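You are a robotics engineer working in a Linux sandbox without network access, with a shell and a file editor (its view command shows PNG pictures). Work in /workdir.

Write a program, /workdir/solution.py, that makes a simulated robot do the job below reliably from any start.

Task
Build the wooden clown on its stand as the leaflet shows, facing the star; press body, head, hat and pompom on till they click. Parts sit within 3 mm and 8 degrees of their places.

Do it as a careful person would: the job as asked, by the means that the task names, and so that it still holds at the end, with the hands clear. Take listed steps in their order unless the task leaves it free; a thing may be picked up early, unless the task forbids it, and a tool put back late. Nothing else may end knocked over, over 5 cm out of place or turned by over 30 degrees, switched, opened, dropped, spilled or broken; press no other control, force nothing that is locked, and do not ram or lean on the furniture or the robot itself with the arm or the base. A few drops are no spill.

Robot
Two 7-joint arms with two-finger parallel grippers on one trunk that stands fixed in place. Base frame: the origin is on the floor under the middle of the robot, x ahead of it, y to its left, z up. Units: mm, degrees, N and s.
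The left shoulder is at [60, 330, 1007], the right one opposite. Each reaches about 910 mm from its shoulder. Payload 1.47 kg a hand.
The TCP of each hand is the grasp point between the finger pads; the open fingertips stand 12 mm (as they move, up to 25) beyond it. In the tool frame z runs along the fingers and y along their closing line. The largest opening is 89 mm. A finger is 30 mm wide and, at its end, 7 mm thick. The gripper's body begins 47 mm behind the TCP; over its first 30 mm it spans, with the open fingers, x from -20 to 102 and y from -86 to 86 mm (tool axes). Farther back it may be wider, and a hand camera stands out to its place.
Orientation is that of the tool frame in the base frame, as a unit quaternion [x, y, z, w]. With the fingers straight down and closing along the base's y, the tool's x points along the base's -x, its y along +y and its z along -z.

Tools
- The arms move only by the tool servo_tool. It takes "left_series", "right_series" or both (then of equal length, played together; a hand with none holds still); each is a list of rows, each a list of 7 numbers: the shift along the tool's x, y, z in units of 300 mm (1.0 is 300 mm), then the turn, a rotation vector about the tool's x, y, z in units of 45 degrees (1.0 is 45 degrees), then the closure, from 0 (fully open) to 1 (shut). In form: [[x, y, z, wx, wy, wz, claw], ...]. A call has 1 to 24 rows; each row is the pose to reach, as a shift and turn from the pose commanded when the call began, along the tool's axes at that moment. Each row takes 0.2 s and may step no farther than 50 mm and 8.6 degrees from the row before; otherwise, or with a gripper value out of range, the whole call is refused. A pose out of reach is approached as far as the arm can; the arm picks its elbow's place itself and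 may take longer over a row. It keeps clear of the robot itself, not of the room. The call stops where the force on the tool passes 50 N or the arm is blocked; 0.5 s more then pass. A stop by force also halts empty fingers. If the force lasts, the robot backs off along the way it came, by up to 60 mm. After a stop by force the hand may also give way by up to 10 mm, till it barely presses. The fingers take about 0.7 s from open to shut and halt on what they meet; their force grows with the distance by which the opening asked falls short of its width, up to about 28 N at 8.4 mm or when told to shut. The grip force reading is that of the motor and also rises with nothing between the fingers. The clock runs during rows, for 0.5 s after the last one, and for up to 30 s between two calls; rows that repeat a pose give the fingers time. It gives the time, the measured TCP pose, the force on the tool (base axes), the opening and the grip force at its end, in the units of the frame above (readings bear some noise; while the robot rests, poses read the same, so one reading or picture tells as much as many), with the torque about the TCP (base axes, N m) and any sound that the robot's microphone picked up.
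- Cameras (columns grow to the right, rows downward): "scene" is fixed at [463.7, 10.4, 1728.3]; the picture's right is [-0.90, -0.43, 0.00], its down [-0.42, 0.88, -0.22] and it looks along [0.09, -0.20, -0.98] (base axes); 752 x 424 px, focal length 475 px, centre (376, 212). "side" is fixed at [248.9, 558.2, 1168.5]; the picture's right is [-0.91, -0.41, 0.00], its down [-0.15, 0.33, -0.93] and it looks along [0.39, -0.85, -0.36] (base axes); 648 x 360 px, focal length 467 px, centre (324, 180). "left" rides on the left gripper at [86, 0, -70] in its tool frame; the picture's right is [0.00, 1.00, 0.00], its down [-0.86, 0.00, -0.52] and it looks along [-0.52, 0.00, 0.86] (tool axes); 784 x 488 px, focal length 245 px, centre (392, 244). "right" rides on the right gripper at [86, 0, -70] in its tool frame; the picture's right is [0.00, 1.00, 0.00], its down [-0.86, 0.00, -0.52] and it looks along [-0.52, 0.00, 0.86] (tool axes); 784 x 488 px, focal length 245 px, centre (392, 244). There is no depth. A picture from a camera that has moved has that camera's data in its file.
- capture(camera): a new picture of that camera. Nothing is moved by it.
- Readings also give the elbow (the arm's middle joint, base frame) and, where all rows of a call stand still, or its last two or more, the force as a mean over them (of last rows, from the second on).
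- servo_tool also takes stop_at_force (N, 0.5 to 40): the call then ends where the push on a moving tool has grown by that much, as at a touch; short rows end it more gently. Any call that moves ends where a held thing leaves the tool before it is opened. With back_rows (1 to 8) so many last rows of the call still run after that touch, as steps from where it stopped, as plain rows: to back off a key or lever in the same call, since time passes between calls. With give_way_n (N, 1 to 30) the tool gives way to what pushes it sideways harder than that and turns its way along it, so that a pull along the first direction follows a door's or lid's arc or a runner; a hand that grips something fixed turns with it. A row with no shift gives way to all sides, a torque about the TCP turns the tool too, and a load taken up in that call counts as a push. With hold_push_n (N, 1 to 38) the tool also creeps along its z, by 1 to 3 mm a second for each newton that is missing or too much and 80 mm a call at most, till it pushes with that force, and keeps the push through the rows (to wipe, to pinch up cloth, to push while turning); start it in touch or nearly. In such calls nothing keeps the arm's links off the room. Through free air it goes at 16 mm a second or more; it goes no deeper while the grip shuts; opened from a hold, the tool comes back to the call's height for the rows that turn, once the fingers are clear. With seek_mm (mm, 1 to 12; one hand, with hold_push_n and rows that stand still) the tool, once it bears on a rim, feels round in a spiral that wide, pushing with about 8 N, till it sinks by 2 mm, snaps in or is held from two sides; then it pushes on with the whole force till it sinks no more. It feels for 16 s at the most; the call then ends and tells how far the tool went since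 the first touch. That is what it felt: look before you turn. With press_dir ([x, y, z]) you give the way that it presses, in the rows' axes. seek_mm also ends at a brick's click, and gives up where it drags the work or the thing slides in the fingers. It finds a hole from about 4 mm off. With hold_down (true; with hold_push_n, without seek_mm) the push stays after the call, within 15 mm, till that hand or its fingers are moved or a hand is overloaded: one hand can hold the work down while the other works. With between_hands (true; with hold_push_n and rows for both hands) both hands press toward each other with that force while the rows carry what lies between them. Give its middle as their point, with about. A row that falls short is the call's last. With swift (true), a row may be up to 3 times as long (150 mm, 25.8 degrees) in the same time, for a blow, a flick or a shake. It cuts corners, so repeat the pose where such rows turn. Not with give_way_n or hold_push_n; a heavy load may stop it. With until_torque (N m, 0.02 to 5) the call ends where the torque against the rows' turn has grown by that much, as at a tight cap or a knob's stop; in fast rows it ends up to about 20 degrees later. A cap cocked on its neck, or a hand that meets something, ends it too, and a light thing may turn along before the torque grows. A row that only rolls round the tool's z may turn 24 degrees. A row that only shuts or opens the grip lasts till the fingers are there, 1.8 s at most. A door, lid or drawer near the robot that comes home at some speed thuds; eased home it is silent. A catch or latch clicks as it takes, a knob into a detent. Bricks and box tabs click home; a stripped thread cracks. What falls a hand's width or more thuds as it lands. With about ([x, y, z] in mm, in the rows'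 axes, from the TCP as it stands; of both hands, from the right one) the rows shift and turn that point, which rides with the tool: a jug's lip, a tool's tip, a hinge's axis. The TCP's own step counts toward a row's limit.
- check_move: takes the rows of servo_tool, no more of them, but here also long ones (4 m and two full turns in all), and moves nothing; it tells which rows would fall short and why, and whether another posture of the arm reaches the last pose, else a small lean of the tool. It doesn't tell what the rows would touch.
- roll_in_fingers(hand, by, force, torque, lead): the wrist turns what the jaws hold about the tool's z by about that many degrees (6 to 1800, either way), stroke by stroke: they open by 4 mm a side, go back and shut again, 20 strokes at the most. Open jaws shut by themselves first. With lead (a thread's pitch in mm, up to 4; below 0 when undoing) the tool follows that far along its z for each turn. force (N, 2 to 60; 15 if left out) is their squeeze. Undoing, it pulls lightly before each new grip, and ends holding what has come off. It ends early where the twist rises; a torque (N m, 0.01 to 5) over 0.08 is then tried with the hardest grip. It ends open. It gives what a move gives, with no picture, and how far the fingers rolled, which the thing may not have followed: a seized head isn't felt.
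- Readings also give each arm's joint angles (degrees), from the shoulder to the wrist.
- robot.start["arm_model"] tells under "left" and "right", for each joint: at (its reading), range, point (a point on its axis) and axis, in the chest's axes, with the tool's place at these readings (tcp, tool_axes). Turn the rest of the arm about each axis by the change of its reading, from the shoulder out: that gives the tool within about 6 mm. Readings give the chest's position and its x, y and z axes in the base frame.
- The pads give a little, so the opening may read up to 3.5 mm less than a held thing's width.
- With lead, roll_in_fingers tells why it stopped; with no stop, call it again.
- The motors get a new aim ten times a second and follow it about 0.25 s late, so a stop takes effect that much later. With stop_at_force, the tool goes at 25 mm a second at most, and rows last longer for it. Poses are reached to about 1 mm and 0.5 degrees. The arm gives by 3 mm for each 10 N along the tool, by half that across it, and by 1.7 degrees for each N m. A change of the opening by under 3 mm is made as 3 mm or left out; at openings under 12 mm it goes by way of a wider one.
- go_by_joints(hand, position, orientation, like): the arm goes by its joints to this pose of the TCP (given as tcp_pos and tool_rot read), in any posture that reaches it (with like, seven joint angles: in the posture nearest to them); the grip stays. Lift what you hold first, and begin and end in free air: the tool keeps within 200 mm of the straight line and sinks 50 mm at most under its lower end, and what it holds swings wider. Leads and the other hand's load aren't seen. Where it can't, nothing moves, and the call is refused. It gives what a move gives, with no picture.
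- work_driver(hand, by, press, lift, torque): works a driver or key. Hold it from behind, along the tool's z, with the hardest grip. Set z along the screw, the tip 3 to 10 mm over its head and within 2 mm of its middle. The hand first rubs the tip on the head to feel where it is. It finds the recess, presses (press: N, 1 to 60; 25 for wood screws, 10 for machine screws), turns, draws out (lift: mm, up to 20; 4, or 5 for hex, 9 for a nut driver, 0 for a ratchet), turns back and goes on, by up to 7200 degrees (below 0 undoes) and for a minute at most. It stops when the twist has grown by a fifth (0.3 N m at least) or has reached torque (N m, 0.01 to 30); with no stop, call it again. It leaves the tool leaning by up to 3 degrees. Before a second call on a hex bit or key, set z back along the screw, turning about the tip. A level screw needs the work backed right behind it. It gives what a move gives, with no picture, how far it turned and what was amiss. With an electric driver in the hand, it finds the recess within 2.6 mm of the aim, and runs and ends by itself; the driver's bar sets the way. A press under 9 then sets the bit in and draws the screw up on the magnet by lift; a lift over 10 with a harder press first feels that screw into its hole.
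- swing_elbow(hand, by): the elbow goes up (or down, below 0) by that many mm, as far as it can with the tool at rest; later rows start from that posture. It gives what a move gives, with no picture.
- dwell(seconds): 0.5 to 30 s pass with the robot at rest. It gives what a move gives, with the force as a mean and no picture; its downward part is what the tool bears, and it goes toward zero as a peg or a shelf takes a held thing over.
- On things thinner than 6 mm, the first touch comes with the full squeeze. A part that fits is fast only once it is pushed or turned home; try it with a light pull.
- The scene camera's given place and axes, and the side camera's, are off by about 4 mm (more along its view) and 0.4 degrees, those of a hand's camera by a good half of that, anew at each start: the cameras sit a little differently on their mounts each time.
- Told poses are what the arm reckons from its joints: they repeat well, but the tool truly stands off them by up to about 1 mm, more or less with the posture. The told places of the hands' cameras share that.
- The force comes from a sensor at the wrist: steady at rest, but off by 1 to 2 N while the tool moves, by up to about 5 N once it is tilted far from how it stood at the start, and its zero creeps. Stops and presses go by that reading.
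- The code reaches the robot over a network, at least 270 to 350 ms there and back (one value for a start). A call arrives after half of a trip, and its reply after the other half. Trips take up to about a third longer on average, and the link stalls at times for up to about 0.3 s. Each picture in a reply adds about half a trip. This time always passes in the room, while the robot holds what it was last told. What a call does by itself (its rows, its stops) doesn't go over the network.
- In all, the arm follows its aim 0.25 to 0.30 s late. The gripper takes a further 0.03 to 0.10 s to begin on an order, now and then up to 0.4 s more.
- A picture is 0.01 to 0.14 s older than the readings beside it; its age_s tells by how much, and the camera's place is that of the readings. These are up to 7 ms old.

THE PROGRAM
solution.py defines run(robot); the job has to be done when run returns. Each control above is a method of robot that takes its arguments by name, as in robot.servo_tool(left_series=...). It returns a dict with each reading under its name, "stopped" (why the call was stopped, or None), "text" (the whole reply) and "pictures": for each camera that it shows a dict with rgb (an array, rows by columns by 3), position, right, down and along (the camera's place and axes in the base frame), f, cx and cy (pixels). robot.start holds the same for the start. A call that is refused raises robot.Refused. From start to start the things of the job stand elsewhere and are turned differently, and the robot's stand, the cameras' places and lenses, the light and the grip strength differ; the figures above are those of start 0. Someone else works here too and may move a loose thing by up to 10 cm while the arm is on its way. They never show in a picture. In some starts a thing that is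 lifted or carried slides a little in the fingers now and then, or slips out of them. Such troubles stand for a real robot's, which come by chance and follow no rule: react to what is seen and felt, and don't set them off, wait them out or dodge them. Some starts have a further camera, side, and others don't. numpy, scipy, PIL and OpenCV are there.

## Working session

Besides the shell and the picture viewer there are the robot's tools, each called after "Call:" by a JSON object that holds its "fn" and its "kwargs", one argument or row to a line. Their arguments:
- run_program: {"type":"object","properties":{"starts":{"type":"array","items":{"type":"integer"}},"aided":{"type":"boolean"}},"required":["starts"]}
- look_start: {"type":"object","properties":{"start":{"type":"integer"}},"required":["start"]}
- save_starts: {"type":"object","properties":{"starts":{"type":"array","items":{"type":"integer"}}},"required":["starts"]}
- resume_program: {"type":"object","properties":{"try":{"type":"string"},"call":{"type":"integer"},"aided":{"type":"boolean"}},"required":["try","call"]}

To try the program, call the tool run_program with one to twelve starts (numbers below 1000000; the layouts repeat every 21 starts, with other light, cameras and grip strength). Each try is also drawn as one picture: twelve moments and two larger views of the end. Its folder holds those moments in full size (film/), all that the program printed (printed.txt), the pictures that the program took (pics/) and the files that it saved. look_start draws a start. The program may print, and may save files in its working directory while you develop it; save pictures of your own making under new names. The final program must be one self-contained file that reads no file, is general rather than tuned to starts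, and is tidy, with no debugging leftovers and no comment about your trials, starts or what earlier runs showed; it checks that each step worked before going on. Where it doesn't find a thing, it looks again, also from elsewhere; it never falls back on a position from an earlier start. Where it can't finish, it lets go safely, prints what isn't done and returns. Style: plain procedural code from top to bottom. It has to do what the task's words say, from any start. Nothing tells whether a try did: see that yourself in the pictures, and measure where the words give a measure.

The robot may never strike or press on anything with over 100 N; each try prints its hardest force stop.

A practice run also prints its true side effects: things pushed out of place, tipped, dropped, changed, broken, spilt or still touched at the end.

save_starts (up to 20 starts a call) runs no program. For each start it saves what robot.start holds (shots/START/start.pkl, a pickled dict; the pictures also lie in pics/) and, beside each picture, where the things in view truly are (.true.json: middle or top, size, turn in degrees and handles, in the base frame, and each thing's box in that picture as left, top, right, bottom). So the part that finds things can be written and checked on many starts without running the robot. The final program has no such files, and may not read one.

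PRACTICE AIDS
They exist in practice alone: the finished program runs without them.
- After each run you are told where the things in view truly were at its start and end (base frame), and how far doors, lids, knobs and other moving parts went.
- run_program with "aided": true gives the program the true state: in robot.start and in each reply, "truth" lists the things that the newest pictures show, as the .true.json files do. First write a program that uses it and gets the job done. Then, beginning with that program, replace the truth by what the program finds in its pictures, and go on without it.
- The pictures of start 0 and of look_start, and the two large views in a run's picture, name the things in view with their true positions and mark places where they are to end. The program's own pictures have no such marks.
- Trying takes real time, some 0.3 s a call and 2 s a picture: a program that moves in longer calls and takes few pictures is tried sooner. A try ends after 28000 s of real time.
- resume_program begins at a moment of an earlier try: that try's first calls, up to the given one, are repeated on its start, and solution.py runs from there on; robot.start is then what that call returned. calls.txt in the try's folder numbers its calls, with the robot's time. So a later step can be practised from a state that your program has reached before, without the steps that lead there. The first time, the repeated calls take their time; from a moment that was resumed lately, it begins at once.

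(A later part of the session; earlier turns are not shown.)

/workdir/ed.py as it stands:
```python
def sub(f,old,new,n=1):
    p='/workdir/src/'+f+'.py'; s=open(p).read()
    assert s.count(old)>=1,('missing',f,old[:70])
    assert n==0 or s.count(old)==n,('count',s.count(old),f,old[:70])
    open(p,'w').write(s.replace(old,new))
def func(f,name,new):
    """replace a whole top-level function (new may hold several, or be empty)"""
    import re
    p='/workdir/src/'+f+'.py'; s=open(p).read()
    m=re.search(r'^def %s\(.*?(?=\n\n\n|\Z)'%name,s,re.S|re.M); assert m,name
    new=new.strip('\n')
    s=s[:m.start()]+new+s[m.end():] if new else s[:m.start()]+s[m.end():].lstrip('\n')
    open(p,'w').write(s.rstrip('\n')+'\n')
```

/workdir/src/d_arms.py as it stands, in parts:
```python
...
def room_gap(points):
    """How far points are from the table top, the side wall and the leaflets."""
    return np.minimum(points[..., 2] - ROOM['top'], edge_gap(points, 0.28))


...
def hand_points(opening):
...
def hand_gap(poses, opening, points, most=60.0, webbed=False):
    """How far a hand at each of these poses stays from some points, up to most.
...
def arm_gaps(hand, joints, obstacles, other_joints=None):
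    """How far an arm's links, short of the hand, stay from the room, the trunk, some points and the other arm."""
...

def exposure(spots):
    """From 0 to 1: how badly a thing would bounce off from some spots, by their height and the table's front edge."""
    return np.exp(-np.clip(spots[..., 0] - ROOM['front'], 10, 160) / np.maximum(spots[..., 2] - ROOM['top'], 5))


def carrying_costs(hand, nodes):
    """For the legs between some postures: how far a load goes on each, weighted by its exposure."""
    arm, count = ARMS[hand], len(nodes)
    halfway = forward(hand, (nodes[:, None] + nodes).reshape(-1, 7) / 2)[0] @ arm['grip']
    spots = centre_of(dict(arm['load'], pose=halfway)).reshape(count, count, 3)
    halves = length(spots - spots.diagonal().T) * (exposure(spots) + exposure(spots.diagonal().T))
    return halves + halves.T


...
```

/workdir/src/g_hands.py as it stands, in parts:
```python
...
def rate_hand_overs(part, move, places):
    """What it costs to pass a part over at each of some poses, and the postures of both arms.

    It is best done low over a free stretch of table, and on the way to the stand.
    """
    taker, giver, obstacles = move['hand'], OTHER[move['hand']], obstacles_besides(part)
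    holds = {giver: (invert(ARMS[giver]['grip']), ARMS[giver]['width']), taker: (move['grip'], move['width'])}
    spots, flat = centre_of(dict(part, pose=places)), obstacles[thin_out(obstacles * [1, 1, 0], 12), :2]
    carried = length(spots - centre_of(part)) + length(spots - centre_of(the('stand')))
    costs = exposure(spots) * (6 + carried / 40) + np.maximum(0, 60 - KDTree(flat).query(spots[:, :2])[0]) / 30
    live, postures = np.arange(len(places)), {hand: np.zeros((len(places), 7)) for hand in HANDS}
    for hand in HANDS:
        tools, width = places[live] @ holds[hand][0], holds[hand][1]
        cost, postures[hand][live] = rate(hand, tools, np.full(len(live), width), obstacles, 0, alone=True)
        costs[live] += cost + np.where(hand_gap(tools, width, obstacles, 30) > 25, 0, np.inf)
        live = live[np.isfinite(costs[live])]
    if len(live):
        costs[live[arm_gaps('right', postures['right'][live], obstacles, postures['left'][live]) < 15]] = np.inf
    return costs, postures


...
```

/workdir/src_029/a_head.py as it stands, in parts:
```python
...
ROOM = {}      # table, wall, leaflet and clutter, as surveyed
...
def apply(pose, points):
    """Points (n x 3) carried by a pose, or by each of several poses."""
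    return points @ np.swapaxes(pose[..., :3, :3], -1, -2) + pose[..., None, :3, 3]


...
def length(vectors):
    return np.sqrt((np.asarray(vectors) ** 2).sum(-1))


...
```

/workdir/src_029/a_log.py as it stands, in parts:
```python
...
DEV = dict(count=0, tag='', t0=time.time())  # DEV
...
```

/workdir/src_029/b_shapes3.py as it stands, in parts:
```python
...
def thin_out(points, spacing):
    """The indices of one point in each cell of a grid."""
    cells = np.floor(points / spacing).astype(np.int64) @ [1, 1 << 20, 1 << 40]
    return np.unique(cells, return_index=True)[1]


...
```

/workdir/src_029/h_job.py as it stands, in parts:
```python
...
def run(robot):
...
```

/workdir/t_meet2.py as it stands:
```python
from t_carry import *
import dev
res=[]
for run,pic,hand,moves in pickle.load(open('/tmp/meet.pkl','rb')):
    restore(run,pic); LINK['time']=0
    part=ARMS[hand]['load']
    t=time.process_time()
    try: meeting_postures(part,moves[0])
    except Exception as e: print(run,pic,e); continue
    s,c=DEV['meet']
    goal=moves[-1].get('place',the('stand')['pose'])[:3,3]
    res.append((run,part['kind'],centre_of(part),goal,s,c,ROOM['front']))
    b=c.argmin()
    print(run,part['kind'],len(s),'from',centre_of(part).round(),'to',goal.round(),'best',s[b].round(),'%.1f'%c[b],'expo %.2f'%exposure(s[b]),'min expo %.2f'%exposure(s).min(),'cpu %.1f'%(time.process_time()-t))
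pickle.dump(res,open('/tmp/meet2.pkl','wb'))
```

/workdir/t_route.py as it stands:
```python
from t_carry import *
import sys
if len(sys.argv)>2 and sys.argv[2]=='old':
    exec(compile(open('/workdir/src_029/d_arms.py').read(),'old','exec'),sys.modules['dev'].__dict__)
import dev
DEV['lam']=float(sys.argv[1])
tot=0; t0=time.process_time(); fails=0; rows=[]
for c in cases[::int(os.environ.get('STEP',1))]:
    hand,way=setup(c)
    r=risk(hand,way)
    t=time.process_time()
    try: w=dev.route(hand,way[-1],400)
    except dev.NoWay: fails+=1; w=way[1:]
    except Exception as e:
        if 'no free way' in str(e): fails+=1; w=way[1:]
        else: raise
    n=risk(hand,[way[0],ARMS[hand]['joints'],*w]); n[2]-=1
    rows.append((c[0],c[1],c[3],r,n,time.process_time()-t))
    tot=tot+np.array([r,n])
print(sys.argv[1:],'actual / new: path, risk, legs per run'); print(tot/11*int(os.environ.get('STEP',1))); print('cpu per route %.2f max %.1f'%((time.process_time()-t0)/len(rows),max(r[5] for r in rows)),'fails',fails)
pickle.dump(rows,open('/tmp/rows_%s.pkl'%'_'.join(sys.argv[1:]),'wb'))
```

View /tmp/a.png

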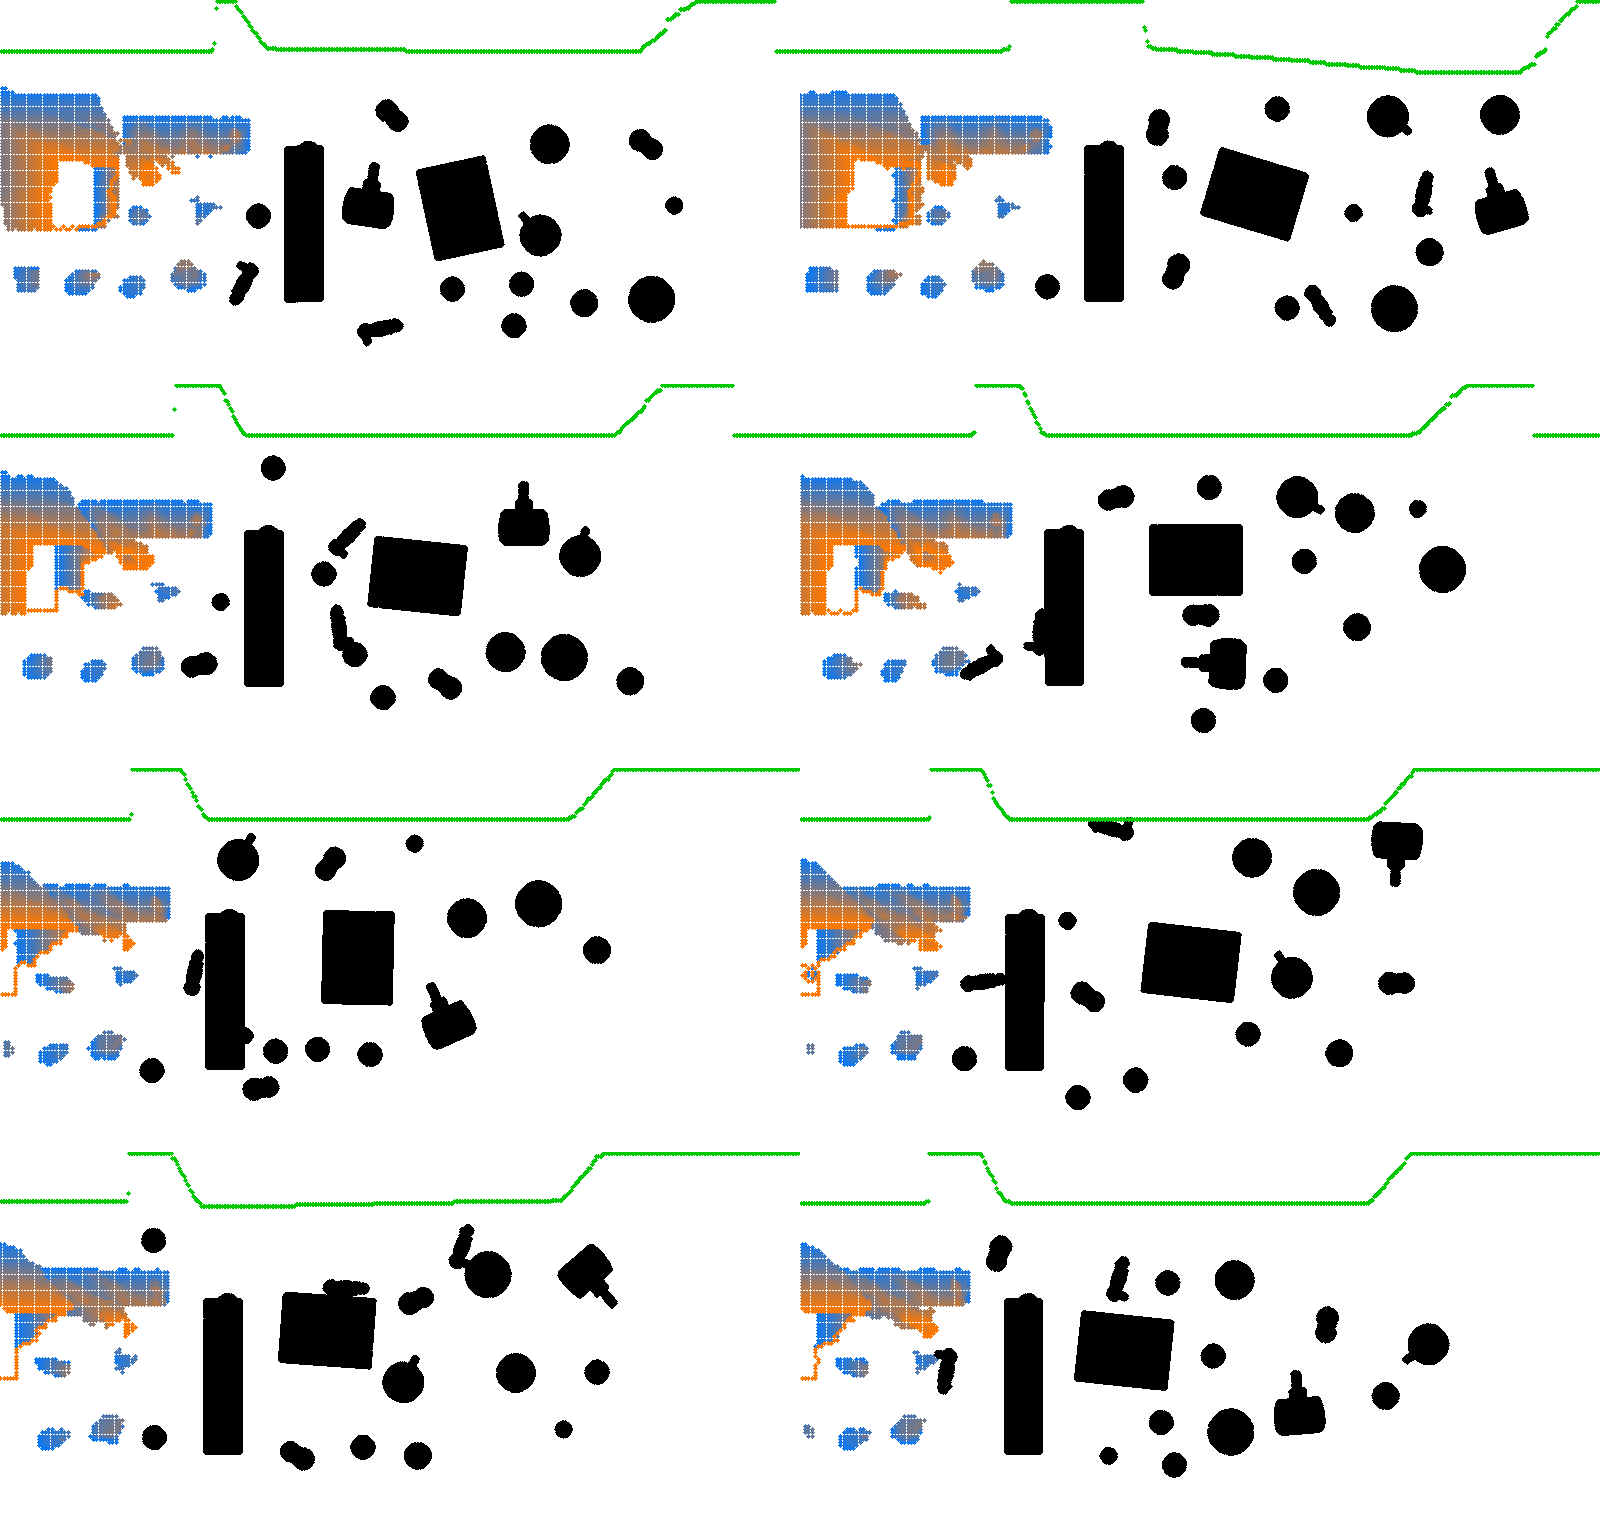

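```bash
cd /workdir && cat > /tmp/e.py <<'EOF'
import sys; sys.path.insert(0,'/workdir')
from ed import *
func('d_arms','exposure','''
def exposure(spots):
    """From 0 to 1: how likely a thing that fell from some spots would bounce off the table or into other things."""
    others = ROOM['clutter'][thin_out(ROOM['clutter'] * [1, 1, 0], 12), :2]
    margins = np.minimum(spots[..., 0] - ROOM['front'], KDTree(others).query(spots[..., :2])[0] + 30)
    return np.exp(-np.clip(margins, 10, 160) / np.maximum(spots[..., 2] - ROOM['top'], 5))
''')
sub('d_arms','''    halves = length(spots - spots.diagonal().T) * (exposure(spots) + exposure(spots.diagonal().T))
''','''    weights = exposure(spots)
    halves = length(spots - spots.diagonal().T) * (weights + weights.diagonal())
''')
EOF
./py /tmp/e.py; grep -n "def thin_out" -A8 src/*.py
cat >> dev.py <<'EOF'
def add_clutter(run):
    n=int(run.split('start')[-1])%21
    f=[f for f in sorted(glob.glob('/workdir/rooms/*.pkl')) if int(f.split('start')[-1][:-4])%21==n]
    ROOM['clutter']=pickle.load(open(f[0],'rb'))['room']['clutter'] if f else np.zeros((0,3))
EOF
sed -i "s/restore(run,pic); LINK\['time'\]=0/restore(run,pic); add_clutter(run); LINK['time']=0/" t_carry.py t_meet2.py
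(timeout 570 ./py t_route.py 1 > /tmp/o1.txt 2>&1 &) ;  timeout 570 ./py t_meet2.py; ./py -c "
from dev import *
ROOM.update(front=490,clutter=np.zeros((0,3))); print(exposure(np.array([[600,0,850.]])))"
```

```text
src/b_shapes3.py:27:def thin_out(points, spacing):
src/b_shapes3.py-28-    """The indices of one point in each cell of a grid."""
src/b_shapes3.py-29-    cells = np.floor(points / spacing).astype(np.int64) @ [1, 1 << 20, 1 << 40]
src/b_shapes3.py-30-    return np.unique(cells, return_index=True)[1]
src/b_shapes3.py-31-
src/b_shapes3.py-32-
src/b_shapes3.py-33-def resting_turns(hull, centre):
src/b_shapes3.py-34-    """Orientations in which a body with this hull and centre of mass comes to rest on a table."""
src/b_shapes3.py-35-    rng = np.random.default_rng(0)
029_start110 body 110 from [ 657. -299.  793.] to [671. -19. 800.] best [ 676. -142.  826.] 6.9 expo 0.15 min expo 0.15 cpu 3.3
029_start110 arm 198 from [784. 110. 782.] to [674. -37. 838.] best [579. -64. 825.] 8.7 expo 0.35 min expo 0.28 cpu 3.7
029_start110 arm 180 from [567.  54. 783.] to [674. -37. 838.] best [585. -57. 817.] 4.8 expo 0.29 min expo 0.22 cpu 3.3
029_start110 head 173 from [ 756. -296.  797.] to [671. -19. 862.] best [607. -94. 844.] 9.1 expo 0.33 min expo 0.33 cpu 3.6
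029_start111 arm 185 from [550.  19. 782.] to [ 718. -107.  838.] best [633. -45. 843.] 7.9 expo 0.25 min expo 0.22 cpu 3.4
029_start111 arm 171 from [565. -18. 782.] to [732. -72. 838.] best [632. -99. 882.] 9.5 expo 0.37 min expo 0.33 cpu 3.3
029_start111 head 135 from [ 547. -272.  797.] to [725. -89. 862.] best [625. -87. 824.] 4.4 expo 0.20 min expo 0.17 cpu 3.2
029_start112 arm 210 from [635. 125. 782.] to [614. -61. 839.] best [628.  23. 838.] 4.3 expo 0.25 min expo 0.25 cpu 4.3
029_start112 arm 188 from [598. 117. 849.] to [614. -61. 839.] best [651.  -1. 903.] 9.7 expo 0.38 min expo 0.31 cpu 4.0
029_start113 body 176 from [ 642. -337.  794.] to [697. -45. 800.] best [ 606. -147.  816.] 5.1 expo 0.22 min expo 0.17 cpu 3.5
029_start113 arm 185 from [ 782. -147.  783.] to [697. -26. 839.] best [ 607. -120.  809.] 7.5 expo 0.19 min expo 0.17 cpu 4.4
029_start113 arm 227 from [575.  -9. 781.] to [698. -65. 838.] best [ 584. -106.  765.] 0.6 expo 0.02 min expo 0.02 cpu 4.3
029_start114 body 254 from [ 806. -116.  792.] to [705. -56. 799.] best [622. -69. 842.] 6.7 expo 0.28 min expo 0.27 cpu 3.8
029_start114 arm 208 from [584. 184. 782.] to [708. -35. 838.] best [613. -57. 867.] 11.1 expo 0.38 min expo 0.36 cpu 5.0
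029_start114 head 119 from [ 696. -183.  795.] to [707. -56. 862.] best [ 604. -103.  846.] 9.7 expo 0.34 min expo 0.29 cpu 3.9
029_start115 body 204 from [805. -15. 793.] to [ 698. -133.  799.] best [632. -25. 866.] 7.8 expo 0.32 min expo 0.26 cpu 3.7
029_start115 arm 183 from [711.  67. 782.] to [ 698. -113.  838.] best [607.  -1. 811.] 5.7 expo 0.19 min expo 0.19 cpu 3.9
029_start115 arm 258 from [599. -78. 848.] to [ 698. -113.  838.] best [ 585. -131.  792.] 4.3 expo 0.16 min expo 0.16 cpu 4.6
029_start115 head 213 from [ 524. -321.  796.] to [ 698. -132.  861.] best [605. -99. 831.] 5.8 expo 0.28 min expo 0.28 cpu 4.3
029_start116 body 184 from [785.  22. 794.] to [702. -46. 800.] best [627. -97. 829.] 5.0 expo 0.22 min expo 0.20 cpu 4.2
029_start116 arm 174 from [ 593. -153.  783.] to [703. -27. 839.] best [ 596. -109.  810.] 7.8 expo 0.22 min expo 0.22 cpu 4.2
029_start116 arm 151 from [585. -52. 783.] to [703. -64. 839.] best [591. -19. 830.] 8.7 expo 0.33 min expo 0.33 cpu 4.0
029_start116 head 187 from [ 782. -328.  798.] to [702. -46. 862.] best [572. -92. 852.] 10.3 expo 0.48 min expo 0.36 cpu 3.7
029_start117 arm 229 from [ 745. -233.  783.] to [ 699. -129.  839.] best [ 616. -174.  815.] 4.4 expo 0.19 min expo 0.16 cpu 4.7
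029_start117 arm 194 from [ 615. -135.  947.] to [ 699. -166.  838.] best [ 641. -125.  918.] 8.6 expo 0.43 min expo 0.39 cpu 4.5
029_start117 arm 129 from [615. -90. 848.] to [ 699. -166.  838.] best [ 621. -189.  846.] 9.2 expo 0.29 min expo 0.28 cpu 3.7
029_start117 arm 214 from [578. -96. 895.] to [ 699. -166.  838.] best [637. -51. 903.] 10.2 expo 0.41 min expo 0.41 cpu 5.1
029_start117 head 183 from [ 557. -301.  796.] to [ 699. -148.  862.] best [ 589. -197.  870.] 10.5 expo 0.47 min expo 0.41 cpu 5.7
029_start118 arm 150 from [592.  68. 782.] to [659.  13. 838.] best [636. 200. 830.] 6.4 expo 0.20 min expo 0.16 cpu 4.0
029_start118 arm 245 from [546.  25. 850.] to [697.  11. 838.] best [ 673. -145.  804.] 3.8 expo 0.08 min expo 0.08 cpu 3.4
029_start119 body 196 from [ 604. -158.  793.] to [683. -46. 800.] best [ 564. -104.  819.] 6.7 expo 0.39 min expo 0.23 cpu 3.8
029_start119 arm 202 from [662. 158. 782.] to [702. -47. 839.] best [648.  64. 915.] 8.8 expo 0.40 min expo 0.39 cpu 3.8
029_start119 head 164 from [805. 102. 797.] to [682. -45. 863.] best [654.  38. 933.] 11.8 expo 0.44 min expo 0.37 cpu 4.4
029_start120 arm 187 from [652. 171. 781.] to [ 676. -105.  838.] best [580.  29. 846.] 11.6 expo 0.43 min expo 0.38 cpu 4.0
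029_start120 arm 166 from [840.   9. 782.] to [680. -67. 838.] best [670.  45. 906.] 10.1 expo 0.38 min expo 0.33 cpu 3.9
029_start120 head 166 from [ 657. -210.  796.] to [678. -87. 862.] best [578.  34. 833.] 8.9 expo 0.39 min expo 0.33 cpu 3.9
029_start120 head 111 from [689. 232. 795.] to [678. -87. 862.] best [ 604. -159.  839.] 11.0 expo 0.32 min expo 0.29 cpu 4.2
[0.37]
```

```bash
cd /workdir && cat > /tmp/e.py <<'EOF'
import sys; sys.path.insert(0,'/workdir')
from ed import *
sub('g_hands','''        costs[live] += cost + np.where(hand_gap(tools, width, obstacles, 30) > 25, 0, np.inf)
''','''        room = room_gap(apply(tools, hand_points(width + 22)[::10])).min(1, initial=30)
        costs[live] += cost + np.where((hand_gap(tools, width, obstacles, 30) > 25) & (room > 15), 0, np.inf)
''')
sub('g_hands','''        costs[live[arm_gaps('right', postures['right'][live], obstacles, postures['left'][live]) < 15]] = np.inf
''','''        gaps = arm_gaps('right', postures['right'][live], obstacles, postures['left'][live])
        costs[live] += np.where(gaps > 15, np.maximum(0, 30 - gaps) / 10, np.inf)
''')
sub('d_arms',"    return DEV.get('lam', 1) * (halves + halves.T)","    return halves + halves.T") if "DEV.get('lam'" in open('/workdir/src/d_arms.py').read() else 0
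EOF
./py /tmp/e.py; timeout 570 ./py t_meet2.py | awk '{print $1,$2,$3,$(NF-12),$(NF-11),$(NF-10),$(NF-9),$(NF-8),$(NF-7),$(NF-6),$(NF-5)}'; cat /tmp/o1.txt; awk 'length>120' src/*.py | grep -v "# DEV"; ./py build.py
```

```text
029_start110 body 119 best [ 676. -142. 826.] 6.9 expo 0.15
029_start110 arm 198 838.] best [579. -64. 825.] 8.7 expo 0.35
029_start110 arm 185 838.] best [585. -57. 817.] 4.8 expo 0.29
029_start110 head 179 862.] best [607. -94. 844.] 9.1 expo 0.33
029_start111 arm 187 838.] best [633. -45. 843.] 7.9 expo 0.25
029_start111 arm 171 838.] best [632. -99. 882.] 9.5 expo 0.37
029_start111 head 164 862.] best [610. -96. 815.] 4.6 expo 0.20
029_start112 arm 210 839.] best [628. 23. 838.] 4.3 expo 0.25
029_start112 arm 188 839.] best [651. -1. 903.] 9.7 expo 0.38
029_start113 body 171 best [ 606. -147. 816.] 5.1 expo 0.22
029_start113 arm 215 best [ 621. -135. 820.] 7.6 expo 0.19
029_start113 arm 223 best [ 614. -106. 779.] 1.4 expo 0.04
029_start114 body 234 799.] best [607. -22. 838.] 6.1 expo 0.30
029_start114 arm 208 838.] best [613. -57. 867.] 11.1 expo 0.38
029_start114 head 136 best [ 604. -103. 846.] 9.7 expo 0.34
029_start115 body 204 799.] best [632. -25. 866.] 7.8 expo 0.32
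029_start115 arm 168 838.] best [592. -57. 814.] 6.5 expo 0.25
029_start115 arm 258 best [ 585. -131. 792.] 4.3 expo 0.16
029_start115 head 223 861.] best [584. -98. 808.] 5.8 expo 0.25
029_start116 body 184 800.] best [627. -97. 829.] 5.0 expo 0.22
029_start116 arm 172 best [ 627. -107. 845.] 8.2 expo 0.27
029_start116 arm 157 839.] best [591. -19. 830.] 8.7 expo 0.33
029_start116 head 162 862.] best [572. -92. 852.] 10.8 expo 0.48
029_start117 arm 229 best [ 616. -174. 815.] 4.4 expo 0.19
029_start117 arm 194 best [ 641. -125. 918.] 8.6 expo 0.43
029_start117 arm 129 best [ 621. -189. 846.] 9.2 expo 0.29
029_start117 arm 214 best [ 606. -100. 910.] 10.5 expo 0.51
029_start117 head 160 best [ 589. -197. 870.] 10.5 expo 0.47
029_start118 arm 149 838.] best [636. 200. 830.] 6.4 expo 0.20
029_start118 arm 241 best [ 673. -145. 804.] 3.8 expo 0.08
029_start119 body 195 best [ 564. -104. 819.] 6.9 expo 0.39
029_start119 arm 202 839.] best [648. 64. 915.] 8.8 expo 0.40
029_start119 head 180 863.] best [654. 38. 933.] 11.8 expo 0.44
029_start120 arm 186 838.] best [580. 29. 846.] 11.6 expo 0.43
029_start120 arm 166 838.] best [670. 45. 906.] 10.1 expo 0.38
029_start120 head 166 862.] best [578. 34. 833.] 8.9 expo 0.39
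029_start120 head 111 best [ 604. -159. 839.] 11.0 expo 0.32
['1'] actual / new: path, risk, legs per run
[[6398.25  858.91   50.73]
 [4737.76  503.97   49.45]]
cpu per route 1.39 max 14.1 fails 0
2999 lines
```

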